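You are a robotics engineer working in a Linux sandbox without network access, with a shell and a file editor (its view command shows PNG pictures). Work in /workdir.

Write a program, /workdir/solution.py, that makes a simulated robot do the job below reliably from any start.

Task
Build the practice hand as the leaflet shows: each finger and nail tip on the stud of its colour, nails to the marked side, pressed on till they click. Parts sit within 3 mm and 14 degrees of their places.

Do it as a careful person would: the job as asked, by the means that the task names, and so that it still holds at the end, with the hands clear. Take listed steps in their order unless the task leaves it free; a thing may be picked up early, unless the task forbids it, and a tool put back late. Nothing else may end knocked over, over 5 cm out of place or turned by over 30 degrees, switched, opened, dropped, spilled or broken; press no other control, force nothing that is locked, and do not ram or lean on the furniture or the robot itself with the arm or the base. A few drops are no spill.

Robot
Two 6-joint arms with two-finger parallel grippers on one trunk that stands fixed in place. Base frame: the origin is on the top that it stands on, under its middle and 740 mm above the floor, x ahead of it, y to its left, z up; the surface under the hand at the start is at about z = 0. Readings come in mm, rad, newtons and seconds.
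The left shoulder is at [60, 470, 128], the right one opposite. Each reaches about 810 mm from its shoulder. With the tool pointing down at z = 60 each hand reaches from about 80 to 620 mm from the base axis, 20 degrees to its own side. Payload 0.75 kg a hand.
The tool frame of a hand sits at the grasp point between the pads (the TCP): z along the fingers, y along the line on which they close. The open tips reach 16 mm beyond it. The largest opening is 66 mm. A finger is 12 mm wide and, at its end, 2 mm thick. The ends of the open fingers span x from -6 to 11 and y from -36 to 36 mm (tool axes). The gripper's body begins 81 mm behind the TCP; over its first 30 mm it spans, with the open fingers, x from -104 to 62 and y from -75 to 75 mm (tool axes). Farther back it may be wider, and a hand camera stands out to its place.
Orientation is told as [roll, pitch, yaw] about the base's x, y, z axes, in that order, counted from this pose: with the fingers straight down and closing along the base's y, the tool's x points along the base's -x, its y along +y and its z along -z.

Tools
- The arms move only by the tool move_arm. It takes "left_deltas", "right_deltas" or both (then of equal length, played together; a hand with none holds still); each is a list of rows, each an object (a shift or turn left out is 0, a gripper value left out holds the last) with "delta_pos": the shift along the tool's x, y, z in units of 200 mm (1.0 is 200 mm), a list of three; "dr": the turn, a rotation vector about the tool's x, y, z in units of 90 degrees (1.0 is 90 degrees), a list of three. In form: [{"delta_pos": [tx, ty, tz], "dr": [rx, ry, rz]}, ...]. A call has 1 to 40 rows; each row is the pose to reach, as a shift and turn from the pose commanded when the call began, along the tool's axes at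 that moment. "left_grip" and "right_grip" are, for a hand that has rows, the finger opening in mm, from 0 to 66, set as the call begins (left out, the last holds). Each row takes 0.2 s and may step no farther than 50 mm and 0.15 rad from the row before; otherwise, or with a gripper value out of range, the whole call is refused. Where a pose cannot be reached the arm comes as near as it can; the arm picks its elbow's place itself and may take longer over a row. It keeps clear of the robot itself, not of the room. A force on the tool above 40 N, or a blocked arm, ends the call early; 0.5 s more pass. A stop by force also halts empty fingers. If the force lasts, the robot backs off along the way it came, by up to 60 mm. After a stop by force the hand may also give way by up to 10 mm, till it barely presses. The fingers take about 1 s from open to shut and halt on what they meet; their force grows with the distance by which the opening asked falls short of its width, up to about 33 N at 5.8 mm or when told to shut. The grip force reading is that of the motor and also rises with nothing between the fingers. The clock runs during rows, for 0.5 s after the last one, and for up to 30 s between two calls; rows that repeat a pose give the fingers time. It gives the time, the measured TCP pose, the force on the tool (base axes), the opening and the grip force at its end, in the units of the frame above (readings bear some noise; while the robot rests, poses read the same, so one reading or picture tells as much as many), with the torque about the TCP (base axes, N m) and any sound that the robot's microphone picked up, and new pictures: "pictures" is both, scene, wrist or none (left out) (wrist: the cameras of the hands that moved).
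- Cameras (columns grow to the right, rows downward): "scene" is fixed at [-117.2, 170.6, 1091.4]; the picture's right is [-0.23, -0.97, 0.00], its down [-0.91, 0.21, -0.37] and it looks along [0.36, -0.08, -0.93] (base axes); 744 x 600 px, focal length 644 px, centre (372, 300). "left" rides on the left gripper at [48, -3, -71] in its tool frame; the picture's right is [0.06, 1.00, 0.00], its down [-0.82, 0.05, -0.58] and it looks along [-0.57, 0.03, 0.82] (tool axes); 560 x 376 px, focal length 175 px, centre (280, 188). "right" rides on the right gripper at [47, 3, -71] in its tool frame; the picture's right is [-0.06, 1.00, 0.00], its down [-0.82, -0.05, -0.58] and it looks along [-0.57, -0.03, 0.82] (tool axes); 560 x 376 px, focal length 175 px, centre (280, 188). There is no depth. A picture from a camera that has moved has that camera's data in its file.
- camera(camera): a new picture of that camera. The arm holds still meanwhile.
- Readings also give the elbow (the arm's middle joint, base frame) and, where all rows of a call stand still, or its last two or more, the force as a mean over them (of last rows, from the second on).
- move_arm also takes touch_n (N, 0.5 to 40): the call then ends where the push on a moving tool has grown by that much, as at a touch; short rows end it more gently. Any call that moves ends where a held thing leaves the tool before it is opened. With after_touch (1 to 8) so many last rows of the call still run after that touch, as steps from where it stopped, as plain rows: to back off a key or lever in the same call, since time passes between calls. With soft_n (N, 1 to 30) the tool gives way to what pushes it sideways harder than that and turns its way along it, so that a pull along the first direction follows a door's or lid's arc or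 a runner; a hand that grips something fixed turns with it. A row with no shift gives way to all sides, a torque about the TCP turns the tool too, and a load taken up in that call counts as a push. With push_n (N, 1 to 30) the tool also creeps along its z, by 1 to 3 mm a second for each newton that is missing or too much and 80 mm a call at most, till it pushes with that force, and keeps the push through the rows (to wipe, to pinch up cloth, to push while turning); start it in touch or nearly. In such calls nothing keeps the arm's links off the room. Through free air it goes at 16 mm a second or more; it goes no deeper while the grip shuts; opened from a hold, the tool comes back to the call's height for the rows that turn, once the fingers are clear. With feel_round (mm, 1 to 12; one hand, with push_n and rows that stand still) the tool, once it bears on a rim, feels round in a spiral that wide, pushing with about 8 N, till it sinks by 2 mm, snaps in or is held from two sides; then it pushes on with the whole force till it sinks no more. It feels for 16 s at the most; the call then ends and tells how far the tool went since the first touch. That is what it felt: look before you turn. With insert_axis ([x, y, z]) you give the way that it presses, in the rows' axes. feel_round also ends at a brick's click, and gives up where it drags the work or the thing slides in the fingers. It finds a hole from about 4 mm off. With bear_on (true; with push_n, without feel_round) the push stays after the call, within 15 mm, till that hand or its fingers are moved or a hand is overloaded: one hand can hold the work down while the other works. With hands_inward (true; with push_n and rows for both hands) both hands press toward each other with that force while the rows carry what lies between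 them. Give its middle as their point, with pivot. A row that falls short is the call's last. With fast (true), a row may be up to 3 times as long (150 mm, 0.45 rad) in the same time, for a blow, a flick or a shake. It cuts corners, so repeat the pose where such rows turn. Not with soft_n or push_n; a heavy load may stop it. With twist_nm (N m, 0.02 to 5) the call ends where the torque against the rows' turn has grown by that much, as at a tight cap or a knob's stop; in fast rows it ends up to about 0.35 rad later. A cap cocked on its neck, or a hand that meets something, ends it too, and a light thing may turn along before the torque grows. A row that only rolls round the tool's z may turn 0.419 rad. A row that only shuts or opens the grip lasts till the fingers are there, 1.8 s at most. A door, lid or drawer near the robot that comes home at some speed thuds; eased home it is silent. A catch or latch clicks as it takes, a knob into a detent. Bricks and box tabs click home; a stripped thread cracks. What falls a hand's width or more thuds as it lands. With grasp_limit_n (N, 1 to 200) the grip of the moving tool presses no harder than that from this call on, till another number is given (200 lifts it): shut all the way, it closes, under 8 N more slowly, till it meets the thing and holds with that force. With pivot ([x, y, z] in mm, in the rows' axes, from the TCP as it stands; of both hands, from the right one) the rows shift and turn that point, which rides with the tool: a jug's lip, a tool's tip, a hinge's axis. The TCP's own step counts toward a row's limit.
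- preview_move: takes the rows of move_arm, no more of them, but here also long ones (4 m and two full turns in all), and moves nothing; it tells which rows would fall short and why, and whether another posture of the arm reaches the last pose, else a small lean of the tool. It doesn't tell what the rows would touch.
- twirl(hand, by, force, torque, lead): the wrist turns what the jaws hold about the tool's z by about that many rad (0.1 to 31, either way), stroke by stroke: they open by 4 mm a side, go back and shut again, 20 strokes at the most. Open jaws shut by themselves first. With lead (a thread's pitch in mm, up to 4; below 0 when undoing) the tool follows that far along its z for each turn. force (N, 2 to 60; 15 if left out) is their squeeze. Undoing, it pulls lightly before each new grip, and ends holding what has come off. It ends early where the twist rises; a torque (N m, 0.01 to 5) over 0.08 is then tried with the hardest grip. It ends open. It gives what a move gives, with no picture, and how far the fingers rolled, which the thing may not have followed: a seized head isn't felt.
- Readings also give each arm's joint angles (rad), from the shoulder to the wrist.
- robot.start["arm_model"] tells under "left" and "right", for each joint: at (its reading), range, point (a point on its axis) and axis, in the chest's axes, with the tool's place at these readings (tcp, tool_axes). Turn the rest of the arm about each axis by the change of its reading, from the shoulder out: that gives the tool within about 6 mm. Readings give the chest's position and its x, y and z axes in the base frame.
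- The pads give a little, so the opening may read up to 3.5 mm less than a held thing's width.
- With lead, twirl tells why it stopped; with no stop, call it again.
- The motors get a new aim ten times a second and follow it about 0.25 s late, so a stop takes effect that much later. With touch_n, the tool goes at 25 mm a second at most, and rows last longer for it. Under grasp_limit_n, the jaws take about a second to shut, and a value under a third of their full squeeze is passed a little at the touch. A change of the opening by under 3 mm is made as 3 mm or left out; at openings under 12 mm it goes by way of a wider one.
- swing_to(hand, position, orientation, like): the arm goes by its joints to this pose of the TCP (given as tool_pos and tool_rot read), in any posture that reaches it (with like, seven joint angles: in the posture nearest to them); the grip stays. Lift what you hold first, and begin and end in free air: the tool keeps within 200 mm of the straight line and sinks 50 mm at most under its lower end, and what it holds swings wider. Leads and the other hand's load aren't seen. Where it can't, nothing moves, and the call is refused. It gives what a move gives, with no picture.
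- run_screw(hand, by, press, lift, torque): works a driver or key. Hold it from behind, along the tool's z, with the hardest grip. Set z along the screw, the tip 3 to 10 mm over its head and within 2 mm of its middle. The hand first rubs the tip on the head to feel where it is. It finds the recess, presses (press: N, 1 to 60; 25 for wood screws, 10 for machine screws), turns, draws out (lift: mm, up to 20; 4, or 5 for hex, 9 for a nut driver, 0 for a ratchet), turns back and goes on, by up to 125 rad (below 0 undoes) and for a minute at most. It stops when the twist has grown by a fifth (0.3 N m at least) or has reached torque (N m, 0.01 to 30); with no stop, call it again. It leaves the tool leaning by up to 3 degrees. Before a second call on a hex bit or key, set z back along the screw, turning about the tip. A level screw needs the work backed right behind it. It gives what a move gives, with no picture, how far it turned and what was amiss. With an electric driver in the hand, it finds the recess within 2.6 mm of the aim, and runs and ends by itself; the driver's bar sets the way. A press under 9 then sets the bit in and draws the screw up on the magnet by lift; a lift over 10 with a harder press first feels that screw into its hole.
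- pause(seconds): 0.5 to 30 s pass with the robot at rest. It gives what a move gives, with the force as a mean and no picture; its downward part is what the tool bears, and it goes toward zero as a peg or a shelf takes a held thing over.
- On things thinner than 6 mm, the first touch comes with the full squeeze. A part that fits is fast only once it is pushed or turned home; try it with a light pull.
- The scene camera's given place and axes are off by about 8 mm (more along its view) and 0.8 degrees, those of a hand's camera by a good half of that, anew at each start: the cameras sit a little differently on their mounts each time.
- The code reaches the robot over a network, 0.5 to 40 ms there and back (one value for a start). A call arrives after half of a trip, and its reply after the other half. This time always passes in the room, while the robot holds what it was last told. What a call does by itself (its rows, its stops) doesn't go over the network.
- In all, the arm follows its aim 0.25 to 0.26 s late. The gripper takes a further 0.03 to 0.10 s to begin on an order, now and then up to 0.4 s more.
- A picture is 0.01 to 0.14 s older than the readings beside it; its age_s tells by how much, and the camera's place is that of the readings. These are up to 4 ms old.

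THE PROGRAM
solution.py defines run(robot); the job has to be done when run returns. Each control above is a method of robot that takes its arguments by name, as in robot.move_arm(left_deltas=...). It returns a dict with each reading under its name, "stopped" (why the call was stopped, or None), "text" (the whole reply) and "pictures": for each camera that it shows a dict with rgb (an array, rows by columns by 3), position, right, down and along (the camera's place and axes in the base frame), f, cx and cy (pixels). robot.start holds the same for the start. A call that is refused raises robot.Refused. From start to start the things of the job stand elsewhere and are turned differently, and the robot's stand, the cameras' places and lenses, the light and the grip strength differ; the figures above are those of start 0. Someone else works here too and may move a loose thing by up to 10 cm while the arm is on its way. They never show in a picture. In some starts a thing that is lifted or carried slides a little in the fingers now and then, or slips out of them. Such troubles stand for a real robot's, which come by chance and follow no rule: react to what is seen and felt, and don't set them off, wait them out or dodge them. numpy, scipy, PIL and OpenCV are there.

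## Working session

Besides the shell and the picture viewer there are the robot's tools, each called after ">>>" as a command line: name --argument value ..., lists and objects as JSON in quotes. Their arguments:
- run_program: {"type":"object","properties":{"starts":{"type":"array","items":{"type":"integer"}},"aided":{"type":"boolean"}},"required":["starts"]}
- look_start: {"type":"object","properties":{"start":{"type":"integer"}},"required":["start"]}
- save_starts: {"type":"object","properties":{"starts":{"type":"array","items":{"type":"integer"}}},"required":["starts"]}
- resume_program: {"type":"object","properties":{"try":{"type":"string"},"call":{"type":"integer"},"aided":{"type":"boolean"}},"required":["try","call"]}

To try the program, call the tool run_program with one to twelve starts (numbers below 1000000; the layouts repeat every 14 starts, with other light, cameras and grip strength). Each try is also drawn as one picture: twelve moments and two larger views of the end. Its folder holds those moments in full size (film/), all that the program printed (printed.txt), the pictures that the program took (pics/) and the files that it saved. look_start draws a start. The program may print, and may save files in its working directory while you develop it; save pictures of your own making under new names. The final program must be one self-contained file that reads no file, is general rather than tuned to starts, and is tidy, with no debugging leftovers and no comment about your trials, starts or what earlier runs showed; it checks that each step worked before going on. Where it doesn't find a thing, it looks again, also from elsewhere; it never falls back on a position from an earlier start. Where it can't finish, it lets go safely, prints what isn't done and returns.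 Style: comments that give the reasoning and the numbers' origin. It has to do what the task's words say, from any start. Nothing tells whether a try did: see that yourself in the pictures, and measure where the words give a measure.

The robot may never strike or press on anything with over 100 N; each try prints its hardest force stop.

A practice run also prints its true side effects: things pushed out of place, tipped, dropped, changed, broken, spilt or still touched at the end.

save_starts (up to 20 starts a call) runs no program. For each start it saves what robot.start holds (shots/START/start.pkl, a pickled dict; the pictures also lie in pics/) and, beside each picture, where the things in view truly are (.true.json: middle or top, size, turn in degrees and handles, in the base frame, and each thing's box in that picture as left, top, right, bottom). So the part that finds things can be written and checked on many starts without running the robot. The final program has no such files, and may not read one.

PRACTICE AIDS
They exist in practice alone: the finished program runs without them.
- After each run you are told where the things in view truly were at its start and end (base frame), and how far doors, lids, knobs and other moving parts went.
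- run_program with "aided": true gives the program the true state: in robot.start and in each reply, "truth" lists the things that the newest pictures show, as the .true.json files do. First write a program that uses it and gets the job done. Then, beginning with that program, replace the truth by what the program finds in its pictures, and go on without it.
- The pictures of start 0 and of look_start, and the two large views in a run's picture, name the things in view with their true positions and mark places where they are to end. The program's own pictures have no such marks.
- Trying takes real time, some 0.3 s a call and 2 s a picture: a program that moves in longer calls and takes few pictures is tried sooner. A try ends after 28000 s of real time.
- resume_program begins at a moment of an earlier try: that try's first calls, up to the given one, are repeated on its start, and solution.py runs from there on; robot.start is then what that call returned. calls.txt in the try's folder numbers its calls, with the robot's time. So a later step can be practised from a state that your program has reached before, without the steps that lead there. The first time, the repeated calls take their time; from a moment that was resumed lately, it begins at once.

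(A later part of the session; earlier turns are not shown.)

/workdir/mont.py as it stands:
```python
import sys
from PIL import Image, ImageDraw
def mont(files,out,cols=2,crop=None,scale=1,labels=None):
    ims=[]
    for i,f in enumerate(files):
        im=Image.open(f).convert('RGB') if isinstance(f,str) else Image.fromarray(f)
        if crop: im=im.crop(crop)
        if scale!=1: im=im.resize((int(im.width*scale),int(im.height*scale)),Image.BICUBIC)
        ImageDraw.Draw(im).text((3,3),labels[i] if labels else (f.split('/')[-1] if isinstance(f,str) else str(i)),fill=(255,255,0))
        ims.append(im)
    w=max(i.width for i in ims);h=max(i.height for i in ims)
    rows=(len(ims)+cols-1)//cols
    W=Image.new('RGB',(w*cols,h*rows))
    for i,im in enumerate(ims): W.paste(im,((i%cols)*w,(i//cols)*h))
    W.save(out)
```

```bash
cd /workdir && cat src/h_planning.py src/g_looking.py
```

```text
# --------------------------------------------------------------------------------------
# Choosing how to take a part and where to put it
# --------------------------------------------------------------------------------------

# The grasp is the tool's pose in the part's frame; the opening is that on the way in.
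Plan = collections.namedtuple("Plan", "arm grasp opening cost")
# A board is slid by the shut fingertips, from one tool pose to another; it ends at the last pose.
Slide = collections.namedtuple("Slide", "arm side start end board")
RELEASE_GAP = 7.0  # by how much the jaws open beyond a part that they leave on the stand
# Angles between the tool and a lying part's axis (above 0: the camera ends up below).
# With the first kind, the gripper clears the table both before and after the part is raised.
RAISING_LEANS = (45, 52, 60, -38, -45)
LIFTING_LEANS = (75, 90, 105, 120, -60, -75, -90, -105, -120)


def grasp_poses(heights, yaws, leans, reaches=None):
    """Tool poses in a part's frame. The pinch lies on the part's axis at that height, or
    is set back so that the tips' foremost corner just reaches so far past the axis."""
    tools = tool_poses(np.zeros(3), yaws, leans)
    tools[:, :3, 3] = np.outer(heights, UP) - tools[:, :3, :3] @ PINCH
    if reaches is not None:
        corner = TIP_CORNERS[0] - PINCH
        beyond = corner[2] * abs(np.sin(leans)) + corner[0] * abs(np.cos(leans)) - reaches
        tools[:, :3, 3] -= (np.sign(leans) * beyond)[:, None] * np.c_[np.cos(yaws), np.sin(yaws), 0 * yaws]
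    return tools


def side_grasps(part, heights, rolls, leans, reaches):
    """Grasps from above on a lying part; a roll turns them about its axis."""
    upward = bearing(part.pose[2, :3])
    return grasp_poses(heights, upward + rolls + np.pi * (leans > 0), leans, reaches)


def endwise(grasp):
    """Whether a grasp closes along the part's axis."""
    return abs(grasp[2, 1]) > 0.7


def withdrawn(tools, distance):
    """The tools drawn back by the steepest way that keeps a part midway between the jaws."""
    closing = tools[..., :3, 1]
    up = UP - closing * closing[..., 2:]
    return shifted(tools, distance * up / np.linalg.norm(up, axis=-1, keepdims=True))


def headroom(part, upright):
    """How far the jaws have to rise from a grasp to be well clear of the part."""
    return part.length if upright else 2 * part.radius + 12


def best_choice(costs, stations):
    """The best index (or None) and its cost. Each station is (arm, room, tool poses, openings): for a
    choice to do, its pose has to be in reach and clear at every station."""
    joints = [arm.calibration.joints(tools) for arm, _, tools, _ in stations]

    def crowding(batch):
        worst = np.zeros(len(batch))
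        for q, (arm, room, _, openings) in zip(joints, stations):
            i = batch[(left := worst < 1)]
            if len(i):
                worst[left] = np.maximum(worst[left], room.arm_crowding(
                    arm.calibration, q[i], np.broadcast_to(openings, len(q))[i]))
        return worst

    return cheapest(costs + np.max([strain(q) for q in joints], 0), crowding)


class Planner:
    """The choices for one part in the scene as it now stands."""

    def __init__(self, scene, part, arms=()):
        # After failures the costs are shaken up, so that the same thing is not tried again.
        self.failures, self.chance = part.failures, np.random.default_rng(part.failures)
        self.scene, self.part, self.room = scene, part, Room(scene, part)
        self.arms = sorted(arms, key=lambda arm: -SIDE[arm.hand] * part.pose[1, 3])  # the nearer one first

    def visit(self, arm, tools, openings, upright):
        """The stations of going down to tool poses and up again."""
        rise = headroom(self.part, upright)
        return [(arm, self.room, withdrawn(tools, share * rise), openings) for share in (0, 0.5, 1)]

    def choose(self, grasps, costs, openings, here=True, seat=False):
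        """The best of the grasps for where the part is, for its seat, or for both."""
        part = self.part
        costs = costs + self.chance.uniform(0, self.failures, len(costs))
        for arm in self.arms:
            stations = self.visit(arm, part.pose @ grasps, openings, part.upright()) if here else []
            if seat:
                stations += self.visit(arm, self.scene.stand @ part.seat @ grasps, 2 * part.radius + RELEASE_GAP, True)
            best, cost = best_choice(costs, stations)
            if best is not None:
                return Plan(arm, grasps[best], openings[best], cost)
        return None

    def for_seat(self, here=True):
        """A grasp of an upright part that also serves to press it on.

        It is low, since a part that is pinched high up keels over under the push, and it
        closes about across the row of studs, where the neighbours leave room. A slight
        lean gives the camera a better view of the part.
        """
        low = 11.0 if self.part.is_nail else 13.0
        height, half, skew, lean, gap = combinations(
            (0, 1.5, 3), (0, np.pi), np.array([0, -12, 12, -24, 24]) * DEG, np.arange(-30, 31, 6) * DEG, (14, 9))
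        costs = height / 3 + abs(skew) / (20 * DEG) + ((lean - 5 * DEG) / (15 * DEG)) ** 2 + 14 / gap
        return self.choose(grasp_poses(low + height, half + skew, lean), costs, 2 * self.part.radius + gap, here, True)

    def for_carrying(self):
        """Any grasp of an upright part."""
        height, yaw, lean, gap = combinations(
            (13, 16), np.arange(0, 360, 15) * DEG, np.arange(-40, 41, 10) * DEG, (14, 9))
        return self.choose(grasp_poses(height, yaw, lean), (lean / (25 * DEG)) ** 2 + 14 / gap,
                           2 * self.part.radius + gap)

    def for_lying(self, leans):
        """A grasp of a lying part, with one of these angles between the tool and its axis."""
        part = self.part
        # A nail tip is only round below its dome; a finger is held near its middle.
        middle = 12.0 if part.is_nail else 0.45 * part.length
        aside, roll, lean, reach, gap = combinations(
            (0, -2, 2) if part.is_nail else (0, -5, 5), np.array([0, -12, 12, -24, 24]) * DEG,
            np.array(leans) * DEG, (5.5, 4.5, 3.5, 2.5), (14, 9, 6))
        costs = 0.4 * (aside != 0) + abs(roll) / (25 * DEG) + (5.5 - reach) / 1.2 + 14 / gap
        return self.choose(side_grasps(part, middle + aside, roll, lean, reach), costs, 2 * part.radius + gap)

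    def for_ends(self):
        """A grasp of a lying part by its two ends, for where its sides leave no room."""
        part = self.part
        lean, flip, aside, deeper = combinations(
            np.arange(-40, 41, 8) * DEG, (1, -1), (0, -2, 2, -4, 4), (2, 1, 0, -1))
        grasps = about_axis(2, bearing(part.pose[2, :3]) + lean, part.middle) @ about_axis(0, flip * np.pi / 2, 0)
        grasps = grasps @ pose(rotation=turn(-np.pi / 2 * Y)) @ about_axis(2, 0 * lean, np.c_[aside, 0 * aside, deeper] - PINCH)
        opening = min(part.length + 14, WIDE_OPEN)
        costs = abs(lean) / (25 * DEG) + (aside / 2.5) ** 2 + (2 - deeper) / 2 + 14 / (opening - part.length)
        return self.choose(grasps, costs, np.full(len(costs), opening))

    def for_moving(self):
        """The best grasp to move the part by, or None; and whether it lets it be set upright."""
        if self.part.upright():
            return self.for_carrying(), True
        plans = [self.for_lying(RAISING_LEANS)]
        if plans[0] is None or plans[0].cost > 5:
            # To lay it elsewhere first takes one more round, which is worth it in a tight spot.
            plans += [plan._replace(cost=plan.cost + 3)
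                      for plan in (self.for_lying(LIFTING_LEANS), self.for_ends()) if plan]
        best = min(filter(None, plans), key=lambda plan: plan.cost, default=None)
        return best, best is plans[0]

    def for_board(self, gain=17.0):
        """How to slide the board beside the part that far from it, or None. The fingertips
        pull it by an empty hole or push on its edge."""
        scene, middle = self.scene, place(self.part.pose, self.part.middle)
        side = "left" if middle[1] > 0 else "right"
        board, room = scene.boards[side], Room(scene, side)
        local = place(inverse(board), middle)[:2]
        beyond = abs(local) - BOARD_HALF
        if not 0 < beyond.max() < 36:
            return None
        inward = -np.sign(local) * (beyond == beyond.max())
        pushes = [(np.r_[hole, HOLE_FLOOR + 0.5], turn(swing * DEG * UP)[:2, :2] @ inward)
                  for hole in BOARD_HOLES for swing in (0, 25, -25)]
        pushes += [(np.r_[BOARD_HALF * (share * inward[::-1] - inward) - 16 * inward, 8.0], inward)
                   for share in np.linspace(-0.9, 0.9, 10)]
        slides, costs = [], []
        for tip, way in pushes:
            # Friction spread evenly under the board makes it shift with the force, and turn
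            # with the force's moment over the square of its radius of gyration.
            lever, squared = np.array([-tip[1], tip[0]]), BOARD_HALF @ BOARD_HALF / 3
            shift = np.linalg.solve(np.eye(2) + np.outer(lever, lever) / squared, way)
            spin = lever @ shift / squared
            length = gain / max(inward @ (shift + spin * np.array([-local[1], local[0]])), 0.1)
            moved = board @ flat_pose(*length * shift, length * spin)
            # The fingertips go some 6 mm before they bear on the wood.
            slides.append([place(board, tip), place(board, tip + np.r_[(length + 6) * way, 0]), moved])
            costs.append(length / 10 + self.disturbance(side, moved) + 0.5 * (tip[2] < HOLE_FLOOR)
                         + self.chance.uniform(0, self.failures))
        k, yaw, lean = combinations(range(len(slides)), np.arange(0, 360, 30) * DEG, np.array([0, -18, 18]) * DEG)
        tools = tool_poses(np.zeros(3), yaw, lean)
        tip = place(tools, TIP_CORNERS.mean(0))
        starts, ends = (shifted(tools, np.array([slide[i] for slide in slides])[k] - tip) for i in (0, 1))
        arm = next(arm for arm in self.arms if arm.hand == side)
        best, _ = best_choice(np.array(costs)[k] + abs(lean) / (18 * DEG), [
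            (arm, room, shifted(at, height * UP), 0.0) for at in (starts, ends) for height in (0, 30)])
        return None if best is None else Slide(arm, side, starts[best], ends[best], slides[k[best]][2])

    def disturbance(self, side, board):
        """A cost for a board's new pose. It has to stay well within the 50 mm and 30 degrees
        that the task allows, and must not shove a part into a corner."""
        scene, away = self.scene, inverse(self.scene.first_boards[side]) @ board
        shift, spin = np.linalg.norm(away[:3, 3]), abs(bearing(away[:3, 0]))
        outline, cost = Solid(board, BOARD_HALF, (-99, 99), 1), shift / 15 + spin / (5 * DEG)
        fixed = ((np.zeros(3), 48), (SHOULDER[side] * [1, 1, 0], 98), (scene.stand[:3, 3], STAND_RADIUS))
        if shift > 38 or spin > 15 * DEG or min(outline.distance(at) - radius for at, radius in fixed) < 5:
            return np.inf
        for part in scene.loose():
            middle = place(part.pose, part.middle)
            if middle[2] < BOARD_TOP and outline.distance(middle) < part.radius and part is not self.part:
                cost += 2 + 6 * (np.linalg.norm((middle - SHOULDER[side])[:2]) < 175)
        return cost

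    def resting_place(self, arm, upright, after):
        """A free place to stand or lay the held part, where the next plan can take it up."""
        part, scene, grasp = self.part, self.scene, inverse(arm.held)
        x, y = combinations(np.arange(16, 380, 18), np.arange(-380, 381, 18))
        spots = np.c_[x, y, 0 * x].astype(float)
        spots[:, 2] = scene.surface(spots)
        extent, edge = part.radius if upright else part.length / 2, scene.beyond_boards(spots)
        holes = np.linalg.norm((spots[:, None] - scene.holes())[..., :2], axis=-1).min(1)
        # The arm is most at ease, from all sides, about 380 mm from its shoulder.
        costs = (((np.linalg.norm((spots - SHOULDER[arm.hand])[:, :2], axis=1) - 380) / 70) ** 2
                 + np.linalg.norm(spots - arm.tool[:3, 3], axis=1) / 200 + (edge > 0))
        for other in scene.loose():
            costs += np.maximum(90 - np.linalg.norm(spots - place(other.pose, other.middle), axis=1), 0) / 15
        good = np.flatnonzero(((edge < -extent - 8) | (edge > extent + 30)) & (holes > HOLE_RADIUS + part.radius + 5)
                              & (self.room.free_space(spots + 60 * UP) > 35))
        k, yaw = combinations(good[np.argsort(costs[good])[:70]], np.arange(0, 360, 15) * DEG)
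        # A part is laid down with the gripper straight above it.
        attitude = pose() if upright else pose((-part.length / 2, 0, part.radius - 0.7), turn(np.pi / 2 * Y)
                                               @ turn(-bearing(grasp[:3, 2]) * UP))
        places = about_axis(2, yaw, spots[k]) @ attitude
        stations = self.visit(arm, places @ grasp, min(arm.opening + 16, WIDE_OPEN), upright)
        if after:
            stations += self.visit(after.arm, places @ after.grasp, after.opening, upright)
        elif not upright:
            raising = grasp_poses(*np.array([[part.length / 2], [bearing(grasp[:3, 2])], [60 * DEG], [3.0]]))
            stations += self.visit(arm, places @ raising, 2 * part.radius + 14, False)
        best, _ = best_choice(costs[k], stations)
        return None if best is None else places[best]


# --------------------------------------------------------------------------------------
# Looking
# --------------------------------------------------------------------------------------

WIDE_OPEN = 66.0
# High views for the left arm, mirrored for the right: x, y, z, yaw, lean, roll (degrees).
# They cover its half of the table and work every joint, as the calibration needs.
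SURVEY = [(220, 250, 250, 0, -10, 0), (150, 210, 240, 80, -5, 0), (60, 250, 240, 0, 0, -10),
          (170, 290, 240, -90, -5, 0), (150, 170, 240, -80, -15, 0), (170, 40, 270, -90, 0, 0),
          (190, 260, 240, -135, -35, 0), (240, 240, 250, -170, -5, 10)]
PARKED = (300, 360, 320, 0, 0, 0)


def combinations(*choices):
    """One flat array for each list of choices, running through all their combinations."""
    return [grid.ravel() for grid in np.meshgrid(*choices, indexing="ij")]


def tool_poses(positions, yaws, leans, rolls=0.0):
    """A stack of tool poses. At yaw 0 the camera looks along x; a lean above 0 lowers it."""
    yaws, leans, rolls = np.broadcast_arrays(yaws, leans, rolls)
    return (about_axis(2, yaws, positions) @ pose(rotation=POINTING_DOWN)
            @ about_axis(1, -leans, 0) @ about_axis(0, rolls, 0))


class Lookout:
    """The two arms as carriers of cameras, and the scene as they see it."""

    def __init__(self, robot):
        self.scene = Scene()
        self.arms = {hand: Arm(robot, hand) for hand in SIDE}
        self.busy, self.lost_track = None, True
        # Each look round is made from somewhat elsewhere than the one before.
        self.shifts = itertools.cycle((0, 25, -20, 45))

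    def use(self, hand):
        """An arm to work with. The other one is parked first, out of its reach."""
        if self.busy not in (None, hand):
            self.park()
        self.busy = hand
        return self.arms[hand]

    def park(self):
        if self.busy:
            self.go_near(self.arms[self.busy], PARKED)
            self.busy = None

    def go_near(self, arm, wish):
        """Goes to a pose of the SURVEY kind, or to the nearest one that is clear of the room."""
        side, room = SIDE[arm.hand], Room(self.scene)
        x, y, z, yaw, lean, roll = wish
        dx, dy, dz, more = combinations((-30, 0, 30, 60), (-60, -30, 0), (0, 30), (-12, 0, 12))
        tools = tool_poses(np.c_[x + dx, (y + dy) * side, z + dz], yaw * side * DEG,
                           (lean + more) * DEG, roll * side * DEG)
        joints = arm.calibration.joints(tools)
        best, _ = cheapest(np.sqrt(dx ** 2 + dy ** 2 + dz ** 2) / 30 + abs(more) / 12 + 0.3 * strain(joints),
                           lambda i: room.arm_crowding(arm.calibration, joints[i], WIDE_OPEN, berth=15))
        if best is None:
            raise Setback(f"the {arm.hand} arm finds no clear place")
        arm.travel(tools[best], room, WIDE_OPEN)

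    def look_at(self, arm, target, distance, zenith, azimuths=AROUND, but=None):
        """A picture of a point, from about that distance, that angle from the vertical and
        one of those bearings, as far as the room allows."""
        room, calibration = Room(self.scene), arm.calibration
        toward, steeper, farther, yaw, lean = combinations(
            azimuths[0] + np.arange(0, 360, 20) * DEG, np.array([-14, 0]) * DEG, (1, 1.25, 1.6),
            np.arange(0, 360, 20) * DEG, np.arange(-30, 46, 12.5) * DEG)
        tilt = np.maximum(zenith + steeper, 0)
        sight = np.c_[np.sin(tilt) * np.cos(toward), np.sin(tilt) * np.sin(toward), np.cos(tilt)]
        tools = tool_poses(np.zeros(3), toward + yaw, lean)
        cameras = tools @ calibration.mount
        tools[:, :3, 3] = target + (distance * farther)[:, None] * sight - cameras[:, :3, 3]
        # The point is to show near the picture's middle, above the fingers or between them.
        local = np.einsum("nij,ni->nj", cameras[:, :3, :3], -sight)
        right, down = (local[:, :2] / np.maximum(local[:, 2:], 0.1)).T
        aside = (right / 0.6) ** 2 + ((down + 0.35) / 0.32) ** 2
        aside[(abs(right) > 0.1) & (down > 0.3 * abs(right) - 0.48)] = np.inf
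        joints = calibration.joints(tools)
        costs = (np.where(aside < 2, 0.7 * aside, np.inf) + strain(joints) - 3 * steeper + 4 * (farther - 1)
                 + 3 * abs(wrap(toward[:, None] - azimuths)).min(1) + 0.4 * abs(joints - arm.joints).max(1))
        sight_room = Room(self.scene, but)

        def crowding(i):
            line = target + np.arange(14, 100, 8)[:, None] * sight[i, None]
            return (room.arm_crowding(calibration, joints[i], WIDE_OPEN, berth=8)
                    + 0.3 * np.minimum(sight_room.crowding(line, 0.0), 1))

        best, _ = cheapest(np.nan_to_num(costs, nan=np.inf, posinf=np.inf), crowding)
        if best is None:
            raise Setback(f"the {arm.hand} arm finds no place to look from")
        arm.travel(tools[best], room, WIDE_OPEN)
        return arm.look(WIDE_OPEN)

    def high_views(self, hand, shift=0.0):
        arm, views = self.use(hand), []
        for wish in SURVEY:
            self.go_near(arm, np.add(wish, [shift, -shift, abs(shift), 0, 0, 0]))
            views.append(arm.look(WIDE_OPEN))
        return views

    def low_views(self, hand):
        """Views from over each edge of a board: into the corner beside it, and slantwise
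        at the parts in its holes, whose colours hardly show from straight above."""
        arm, board, views = self.use(hand), self.scene.boards[hand], []
        for outward in (X, Y, -X, -Y):
            edge = place(board, outward * np.r_[BOARD_HALF, 0])
            try:
                views.append(self.look_at(arm, edge, 195, 12 * DEG, [bearing(board[:3, :3] @ outward)]))
            except Setback as setback:
                print(f"One view is left out: {setback}.")
        return views

    def survey(self):
        """Finds everything that is not yet built in; the first time, it calibrates the arms."""
        scene, views, first = self.scene, [], not self.scene.boards
        calibrations = {hand: arm.calibration for hand, arm in self.arms.items()}
        for shift in itertools.islice(self.shifts, 2):
            views += self.high_views("left", shift) + self.high_views("right", shift)
            if first:
                scene.boards = calibrate(calibrations, views)
            if scene.boards:
                break
        else:
            raise Setback("the parts boards are not to be seen")
        before = dict(scene.boards)
        scene.fit_boards(views, 150)
        for side, board in scene.first_boards.items():  # someone else's move of a board is not the robot's
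            if np.linalg.norm((scene.boards[side] - before[side])[:3, 3]) > 25:
                scene.first_boards[side] = scene.boards[side] @ inverse(before[side]) @ board
        scene.leaflet, scene.stand = find_leaflet(views), scene.find_stand(views)
        # Until the parts are found, the room has to take it that they stand anywhere.
        scene.parts_unknown = True
        try:
            views += self.low_views("right") + self.low_views("left")
        finally:
            scene.parts_unknown = False
        if first:
            scene.boards = calibrate(calibrations, views) or scene.boards
            scene.stand, scene.first_boards = scene.find_stand(views), dict(scene.boards)
        scene.find_parts(views, [part for part in scene.parts if not part.mounted], least=0.0)
        self.lost_track = False
        tell_scene(self)  #dbg

    def inspect(self, part):
        """Two close views of a loose part, from two sides, and what lies round it."""
        if part.pose is None or self.lost_track:
            self.survey()
        if part.pose is None:
            part.ruled_out.clear()
            raise Setback("it is not to be seen")
        scene, middle = self.scene, place(part.pose, part.middle)
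        arm, zenith = self.use("left" if middle[1] > 0 else "right"), (50 if part.upright() else 32) * DEG
        views = [self.look_at(arm, middle, 115, zenith, but=part)]
        across = bearing(views[0].eye - middle) + np.array([110, -110, 150, -150]) * DEG
        views.append(self.look_at(arm, middle, 115, zenith, across, part))
        scene.fit_boards(views, 5)
        scene.fit_neighbours(part, views)
        # Close up a part scores 0.5 and more; in a poor light less will have to do.
        scene.find_parts(views, [part], max(0.4 - 0.1 * part.failures, FAINT), middle)
        tell_part(self, part, 'inspect')  #dbg
        if part.pose is None:
            part.ruled_out.append(middle)
        if part.pose is None or np.linalg.norm(place(part.pose, part.middle) - middle) > 40:
            self.lost_track = True  # its board may have been moved with it
            raise Setback("it is not where it was")
        part.ruled_out.clear()
        if part.upright() and not part.is_nail:
            self.find_nail_side(arm, part, views)

    def find_nail_side(self, arm, part, views):
        """Turns an upright finger's pose to its creases, walking round it till they face the camera."""
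        middle, votes = place(part.pose, part.middle), [self.scene.crease_votes(part, view) for view in views]
        for _ in range(4):
            side, share = nail_side(np.sum(votes, 0))
            faced = min(abs(wrap(bearing(view.eye - middle) - side)) for view in views)
            say('creases', round(side / DEG), round(share, 2), round(faced / DEG))  #dbg
            if share > 0.5 and faced < 50 * DEG:
                break
            views.append(self.look_at(arm, middle, 105, 52 * DEG, [side], part))
            votes.append(self.scene.crease_votes(part, views[-1]))
        side, share = nail_side(np.sum(votes, 0))
        if share < 0.3:
            raise Setback("its creases are not to be seen")
        part.pose = flat_pose(*part.pose[:2, 3], side + np.pi / 2, part.pose[2, 3])
        tell_part(self, part, 'creased')  #dbg
```

```bash
cd /workdir && cat dbg.py dev.py sh.sh ed.py t_why.py | head -260; ls runs | tail -12
```

```text
import pickle, time as _time, base64, traceback
LOG=[]; T0=_time.time(); TAG=['']; SNAP={}; G={'base':0,'W':np.eye(4),'truth':{}}
np.set_printoptions(precision=1,suppress=True,linewidth=200)
import builtins
_F=open('dbg.txt','w',buffering=1)
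def say(*a): builtins.print('#%d'%(len(LOG)+G['base']),*a,file=_F)
def print(*a):
    say('!!',*a)
    if str(a[0]).startswith(('END','GAVE')) or 'File' in str(a[0]): builtins.print(*a)
SZ={(20,40):'Fr',(17,54):'Fy',(18,63):'Fg',(17,58):'Fb',(15,44):'Fp',(18,42):'Nr',(16,38):'Ny',(17,40):'Ng',(16,37):'Nb',(14,35):'Np'}
def tkey(t):
    if 'size' not in t: return None
    k=SZ.get((t['size'][0],t['size'][2]))
    if k: return k
    if 'board' in t['name']: return 'BL' if t['centre'][1]>0 else 'BR'
    if t['name']=='practice hand stand': return 'S'
    if t['name']=='practice hand leaflet': return 'L'
def pkey(p): return ('N' if p.is_nail else 'F')+p.colour[0]
def note_call(arm,options):
    r=arm.reply; h=arm.hand
    o={k:v for k,v in r.items() if k not in('text',)}
    o.update(real=_time.time()-T0,cpu=_time.process_time(),hand=h,tag=TAG[0],aim=arm.aim.copy(),known=arm.aim_known,lead=arm.bias.copy(),way=arm.way.copy(),target=np.array(arm.target),held=arm.held,options={k:v for k,v in options.items() if 'deltas' not in k},rows=len(options[h+'_deltas']))
    o['pictures']={k:{a:b for a,b in p.items() if a!='rgb'} for k,p in (r.get('pictures') or {}).items()}
    LOG.append(o)
    if _time.time()-T0>G.get('maxtime',6000) and arm.held is None: raise KeyboardInterrupt
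    for t in r.get('truth') or []: G['truth'][tkey(t)]=t
    extra=[l for l in r['text'].split('\n') if not l.startswith(('left_','right_','chest','time')) and 'joints allow' not in l and l.strip() and 'picture' not in l and 'so far' not in l]
    if extra: say('   >>',h,' | '.join(extra).replace('the %s tool went since the first touch'%h,'went').replace('; the commanded pose is now the measured one','').replace('it sank and bears again, or is held from two sides','sank').replace('(%s hand)'%h,'')[:200])
def vs_truth(p,T):
    t=G['truth'].get(pkey(p))
    if T is None: return 'NONE'+(' true %s'%t['centre'] if t else '')
    c=place(T,p.middle); tilt=np.degrees(np.arccos(np.clip(T[2,2],-1,1))); s='%s tilt %.0f'%(c.round(0),tilt)
    if t:
        s+=' ERR %s tilt %.0f'%(c-place(G['W'],t['centre']),tilt-t['tilt'])
        if t['tilt']<20: s+=' yaw %.0f'%(wrap(bearing(T[:3,0])-t['yaw']*DEG-bearing(G['W'][:3,0]))/DEG)
    return s
def tell_scene(job):
    sc=job.scene; T=G['truth']
    if 'BL' in T and 'BR' in T and 'Wset' not in G:
        a=np.array([T['BL']['centre'],T['BR']['centre']])*[1,1,0]; b=np.array([sc.boards[h][:3,3] for h in SIDE])
        R=turn((bearing(b[0]-b[1])-bearing(a[0]-a[1]))*UP); G['W']=pose(b.mean(0)-R@a.mean(0),R); G['Wset']=1
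    say('SURVEY t=%d'%(_time.time()-T0),'stand',stand_err(sc.stand))
    for p in sc.parts:
        if not p.mounted: say('  ',pkey(p),'%.2f'%getattr(p,'score',-1),vs_truth(p,p.pose))
def stand_err(S):
    t=G['truth'].get('S'); s='%s %.1f'%(S[:3,3],bearing(S[:3,0])/DEG)
    if t: D=inverse(G['W']@flat_pose(*t['centre'][:2],t['yaw']*DEG)@pose(7*X))@S; s+=' ERR %s %.1f'%(D[:3,3],bearing(D[:3,0])/DEG)
    return s
def tell_part(job,p,what): say(what,pkey(p),'%.2f'%getattr(p,'score',-1),vs_truth(p,p.pose))
def tell_plan(pl,p):
    g=pl.grasp; T=p.pose@g
    say('plan %s lean %.0f pinch %s open+%.0f roll %.0f'%(pl.arm.hand,np.degrees(np.arctan2(-g[2,0],-g[2,2])),place(g,PINCH),pl.opening-2*p.radius,np.degrees(np.arcsin(T[2,1]))))
def tell_held(job,arm,p,fit):
    D=inverse(arm.held)@fit.pose
    say('held %.2f w %.1f foot %s turn %s'%(fit.score,arm.opening,(fit.pose-arm.held)[:3,3],turn_vector(fit.pose[:3,:3]@arm.held[:3,:3].T)/DEG),vs_truth(p,arm.tool@fit.pose).split('ERR')[-1] if G['truth'] else '')
def tell_stand(job,fit,what='stand'):
    if fit.pose is not None: D=inverse(job.scene.stand)@fit.pose; say(what+' %.2f moved %s %.1f'%(fit.score,D[:3,3],bearing(D[:3,0])/DEG),stand_err(fit.pose))
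def tell_seat(job,arm,p,seat,what):
    D=inverse(seat)@arm.tool@arm.held; t=G['truth'].get(pkey(p)); S=G['truth'].get('S'); s=''
    if t and S: s='TRUE %s tilt %d yaw %d'%(place(inverse(flat_pose(*S['centre'][:2],S['yaw']*DEG)@pose(7*X)@p.seat),t['centre'])-p.middle,t['tilt'],wrap((t['yaw']-S['yaw'])*DEG)/DEG)
    say(what,D[:3,3],turn_vector(D)/DEG,'F',np.array(arm.reply[arm.hand+'_force']),'t=%.0f'%arm.reply['time'],s)
def tell_mounted(job,arm,p):
    t=G['truth'].get(pkey(p)); S=G['truth'].get('S'); s=''
    if t and S: s='TRUE %s tilt %d yaw %d'%(place(inverse(flat_pose(*S['centre'][:2],S['yaw']*DEG)@pose(7*X)@p.seat),t['centre'])-p.middle,t['tilt'],wrap((t['yaw']-S['yaw'])*DEG)/DEG)
    say('MOUNTED',pkey(p),s,'real t=%d'%(_time.time()-T0))
def tell_board(job,sl):
    b=job.scene.boards[sl.side]; t=G['truth'].get('B'+sl.side[0].upper()); D=inverse(sl.board)@b; A=inverse(job.scene.first_boards[sl.side])@b
    say('board off plan',D[:2,3],'%.1f'%(bearing(D[:3,0])/DEG),'total',A[:2,3],'%.1f'%(bearing(A[:3,0])/DEG),'ERR',(b[:3,3]-place(G['W'],t['centre']))[:2] if t else '')
def give_up(job):
    if sum(p.failures for p in job.scene.parts)>G.get('maxfail',12) or len(LOG)>1800: raise KeyboardInterrupt
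def state_of(job):
    sc=job.scene
    return dict(arms={h:(a.calibration.given_mount,a.calibration.scaled,a.calibration.table_chroma,a.aim,a.aim_known,a.bias,a.held,a.load) for h,a in job.arms.items()},busy=job.busy,
        scene=(dict(sc.boards),sc.stand,sc.leaflet,[(p.pose,p.mounted) for p in sc.parts]),first=dict(sc.first_boards),G=dict(G,truth=dict(G['truth'])))
def snapshot(job,what,part):
    n=len(LOG)+G['base']; SNAP[n]=dict(state_of(job),what=what,part=job.scene.parts.index(part)); TAG[0]=what+' '+pkey(part); say('==',TAG[0])
def restore(job,st):
    for h,a in job.arms.items():
        m,x,t,a.aim,a.aim_known,a.bias,a.held,a.load=st['arms'][h]; a.calibration=Calibration(h,m); a.calibration.set(x); a.calibration.table_chroma=t
    job.busy=st['busy']; sc=job.scene; sc.boards,sc.stand,sc.leaflet,P=st['scene']; G.update(st['G'])
    for p,(T,m) in zip(sc.parts,P): p.pose,p.mounted=T,m
    sc.first_boards=st.get('first') or dict(sc.boards); job.lost_track=False
def save_log(job):
    c={h:(a.calibration.given_mount,a.calibration.scaled,a.calibration.table_chroma) for h,a in job.arms.items()}
    pickle.dump((LOG,c,job.scene.boards),open('slim.pkl','wb')); pickle.dump((SNAP,G['base']),open('snap.pkl','wb'))
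def dev_run(robot,state=None,base=0,only=None,first=None):
    if state:
        for h in SIDE: robot.start['pictures'].setdefault(h,dict(position=[0,0,0],right=[1,0,0],down=[0,1,0],along=[0,0,1]))
    job=Builder(robot)
    for t in robot.start.get('truth') or []: G['truth'][tkey(t)]=t
    try:
        if state:
            st=pickle.loads(base64.b64decode(state)); restore(job,st); G['base']=base; part=job.scene.parts[st['part']]
            job.taken=(part,None)
            if first and first(job,part): return
            if st['what']=='mount':
                try: job.mount(job.arms[job.busy],part)
                except Setback as e: print(e); job.recover()
        if only is not None: G['only']=only
        job.build()
    except KeyboardInterrupt: print('GAVE UP')
    except BaseException: print(traceback.format_exc()[-900:])
    finally: save_log(job); print('END calls',len(LOG),'real %d cpu %d'%(_time.time()-T0,_time.process_time()),'mounted',sum(p.mounted for p in job.scene.parts),'failures',sum(p.failures for p in job.scene.parts))
def run(robot):
    G['high']=int(abs(robot.start['left_tool_pos'][0])*10)%2==1; say('HIGH',G['high']); dev_run(robot)
import glob,pickle,time,json,sys
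exec(compile(''.join(open(f).read() for f in sorted(glob.glob('/workdir/src/*.py'))),'SRC','exec'))
from mont import mont
np.set_printoptions(precision=2,suppress=True,linewidth=200)
def load_survey(path):
    L=[o for o in pickle.load(open(path,'rb')) if 'scene' not in o['pictures']]
    cal={}
    for h in SIDE:
        M=[inverse(read_tool(o,h))@read_camera(o['pictures'][h]) for o in L if h in o['pictures']]
        cal[h]=Calibration(h,pose(np.mean([m[:3,3] for m in M],0),Rotation.from_matrix([m[:3,:3] for m in M]).mean().as_matrix()))
    return L,cal,[View(cal[list(o['pictures'])[0]],o) for o in L]
def cached(s):
    c,B=pickle.load(open(f'/workdir/cache_cal{s}.pkl','rb')); cal={}
    for h,(m,x,t) in c.items(): cal[h]=Calibration(h,m); cal[h].set(x); cal[h].table_chroma=t
    return cal,B
def views_of(path,cal):
    V=[]
    for o in pickle.load(open(path,'rb')):
        h=list(o['pictures'])[0]
        if h in SIDE: V.append(View(cal[h],o)); V[-1].truth=o.get('truth',[]); V[-1].tag=o.get('tag')
    return V
def crop(im,u,v,r,s,gain=1.0):
    M=np.array([[s,0,s*(r-u+.5)-.5],[0,s,s*(r-v+.5)-.5]],float)
    return np.clip(cv2.warpAffine(im,M,(int(2*r*s),int(2*r*s)),flags=cv2.INTER_CUBIC)*float(gain),0,255).astype(np.uint8)
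def overlay(m,T,views,size=150):
    out=[]
    for w,v in zip(m.windows,views):
        im=np.clip(sample(v.rgb,w.pixels)*300,0,255).astype(np.uint8); d=w.draw(m.shape,T)
        S=2; im=cv2.resize(im,None,fx=S,fy=S,interpolation=cv2.INTER_CUBIC); d=cv2.resize(d,None,fx=S,fy=S)
        for c,col in((1,(255,255,255)),(0,(0,255,255))):
            cv2.drawContours(im,cv2.findContours((d[...,c]>.5).astype(np.uint8),cv2.RETR_LIST,cv2.CHAIN_APPROX_NONE)[0],-1,col,1)
        se=cv2.resize((np.dstack([w.seen[...,0],w.seen[...,1]*.6,(1-w.known[...,1]).clip(0,1)])*255).astype(np.uint8),None,fx=S,fy=S)
        out.append(cv2.resize(np.vstack([im,se]),(size,2*size),interpolation=cv2.INTER_AREA))
    return out
def load_run(path):
    L,c,B=pickle.load(open(path+'/log.pkl','rb')); cal={}
    for h,(m,x,t) in c.items(): cal[h]=Calibration(h,m); cal[h].set(x); cal[h].table_chroma=t
    V=[]
    for i,o in enumerate(L):
        if o['hand'] in o.get('pictures',{}):
            v=View(cal[o['hand']],o); v.truth=o.get('truth',[]); v.tag=o['tag']; v.n=i+1; V.append(v)
    return L,cal,B,V
from mklay import key as tkey
def pkey(p): return ('N' if p.is_nail else 'F')+p.colour[0]
class Run:
    """A logged try; calls are numbered as in dbg.txt."""
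    def __init__(s,name):
        s.d=f'/workdir/runs/{name}'; s.name=name; s.L,c,s.B=pickle.load(open(s.d+'/slim.pkl','rb')); s.SN,s.base=pickle.load(open(s.d+'/snap.pkl','rb')); s.cal={}
        for h,(m,x,t) in c.items(): s.cal[h]=Calibration(h,m); s.cal[h].set(x); s.cal[h].table_chroma=t
        s.W=list(s.SN.values())[0]['G']['W'] if s.SN else np.eye(4)
        s.pics=[i+1+s.base for i,o in enumerate(s.L) if o['hand'] in o.get('pictures',{})]
    def o(s,n): return s.L[n-1-s.base]
    def file(s,n):
        h=s.o(n)['hand']; fs=sorted((f for f in glob.glob(s.d+'/pics/*.png') if not f.split('/')[-1].startswith('000')),key=lambda f:int(f.split('/')[-1].split('_')[0]))
        f=fs[s.pics.index(n)]; assert h in f; return f
    def view(s,n):
        o=s.o(n); h=o['hand']; p=dict(o['pictures'][h],rgb=cv2.imread(s.file(n))[...,::-1].copy())
        v=View(s.cal[h],dict(o,pictures={h:p})); v.n=n; v.truth={tkey(t):t for t in o.get('truth') or []}; v.held=o['held']; v.tag=o['tag']; return v
    def scene(s,n):
        st=s.SN[max(k for k in s.SN if k<=n)]; sc=Scene(); sc.boards,sc.stand,sc.leaflet,P=st['scene']; sc.first_boards=st['first']
        for p,(T,m) in zip(sc.parts,P): p.pose,p.mounted=T,m
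        return sc,sc.parts[st['part']]
    def stand(s,v): t=v.truth['S']; return s.W@flat_pose(*t['centre'][:2],t['yaw']*DEG)@pose(7*X)
    def arm(s,n,hand=None):
        o=s.o(n); a=Arm.__new__(Arm); a.hand=hand or o['hand']; a.reply=o; a.calibration=s.cal[a.hand]; a.aim=o['aim']; a.aim_known=True; a.bias=np.zeros(6); a.chance=np.random.default_rng(0); a.held=None; a.load=np.zeros((0,4)); return a
RUNS19=['019_start%d'%s for s in (14,16,19,20,22,23,25)]
#!/bin/bash
# sh.sh RUN FROM TO [width]: lines of dbg.txt
awk -v a=$2 -v b=$3 '{n=substr($1,2)+0; if(n>=a&&n<=b) print}' runs/$1/dbg.txt | sed 's/  */ /g; s/\[ /[/g' | cut -c1-${4:-150} | head -${5:-60}
def edit(f,*pairs):
    s=open('/workdir/src/'+f).read()
    for a,b in pairs:
        if isinstance(a,tuple): i=s.index(a[0]); j=s.index(a[1],i) if a[1] else len(s); s=s[:i]+b+s[j:]
        else:
            assert a in s,(f,a); s=s.replace(a,b)
    open('/workdir/src/'+f,'w').write(s)
from dev import *
def why(room,arm,T,op):
    q=arm.calibration.joints(T)
    if not np.isfinite(q).all(): return 'ik'
    out=['strain %.1f'%strain(q)] if strain(q)>.5 else []
    S=room.solids
    room.solids=[]; base=room.arm_crowding(arm.calibration,q[None],op)[0]
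    hand=HAND_BALLS[:,:3]+(op/2*HAND_SIDES)[:,None]*Y; d=BASE_DRUMS[arm.hand].distance(place(link_frames(arm.hand,q)[3],hand)).min()
    if base>.05: out.append('own+drum %.1f (d %.0f)'%(base,d))
    for i,s in enumerate(S):
        room.solids=[s]; c=room.arm_crowding(arm.calibration,q[None],op)[0]-base
        if c>.05: out.append('s%d %.1f'%(i,c))
    room.solids=S
    return ' '.join(out)
if __name__=='__main__':
    R=Run('022_start25'); sc,part=R.scene(382); arm=R.arm(382,'left'); room=Room(sc,part)
    print(part.pose[:3,3],part.pose[:3,2],link_frames('left',arm.joints)[3][:3,3]-arm.tool[:3,3])
    for lean in (45,52,60,75,90,-60,-75):
      for h in (19.8,24.8,30):
        g=side_grasps(part,np.array([h]),np.array([0.]),np.array([lean*DEG]),np.array([3.5]))[0]
        print(lean,h,' | '.join(why(room,arm,withdrawn(part.pose@g,r),24) for r in (0,27)))
020_start41
021_start26
021_start28
021_start31
021_start34
021_start37
022_start16
022_start19
022_start22
022_start25
022_start31
022_start34
```

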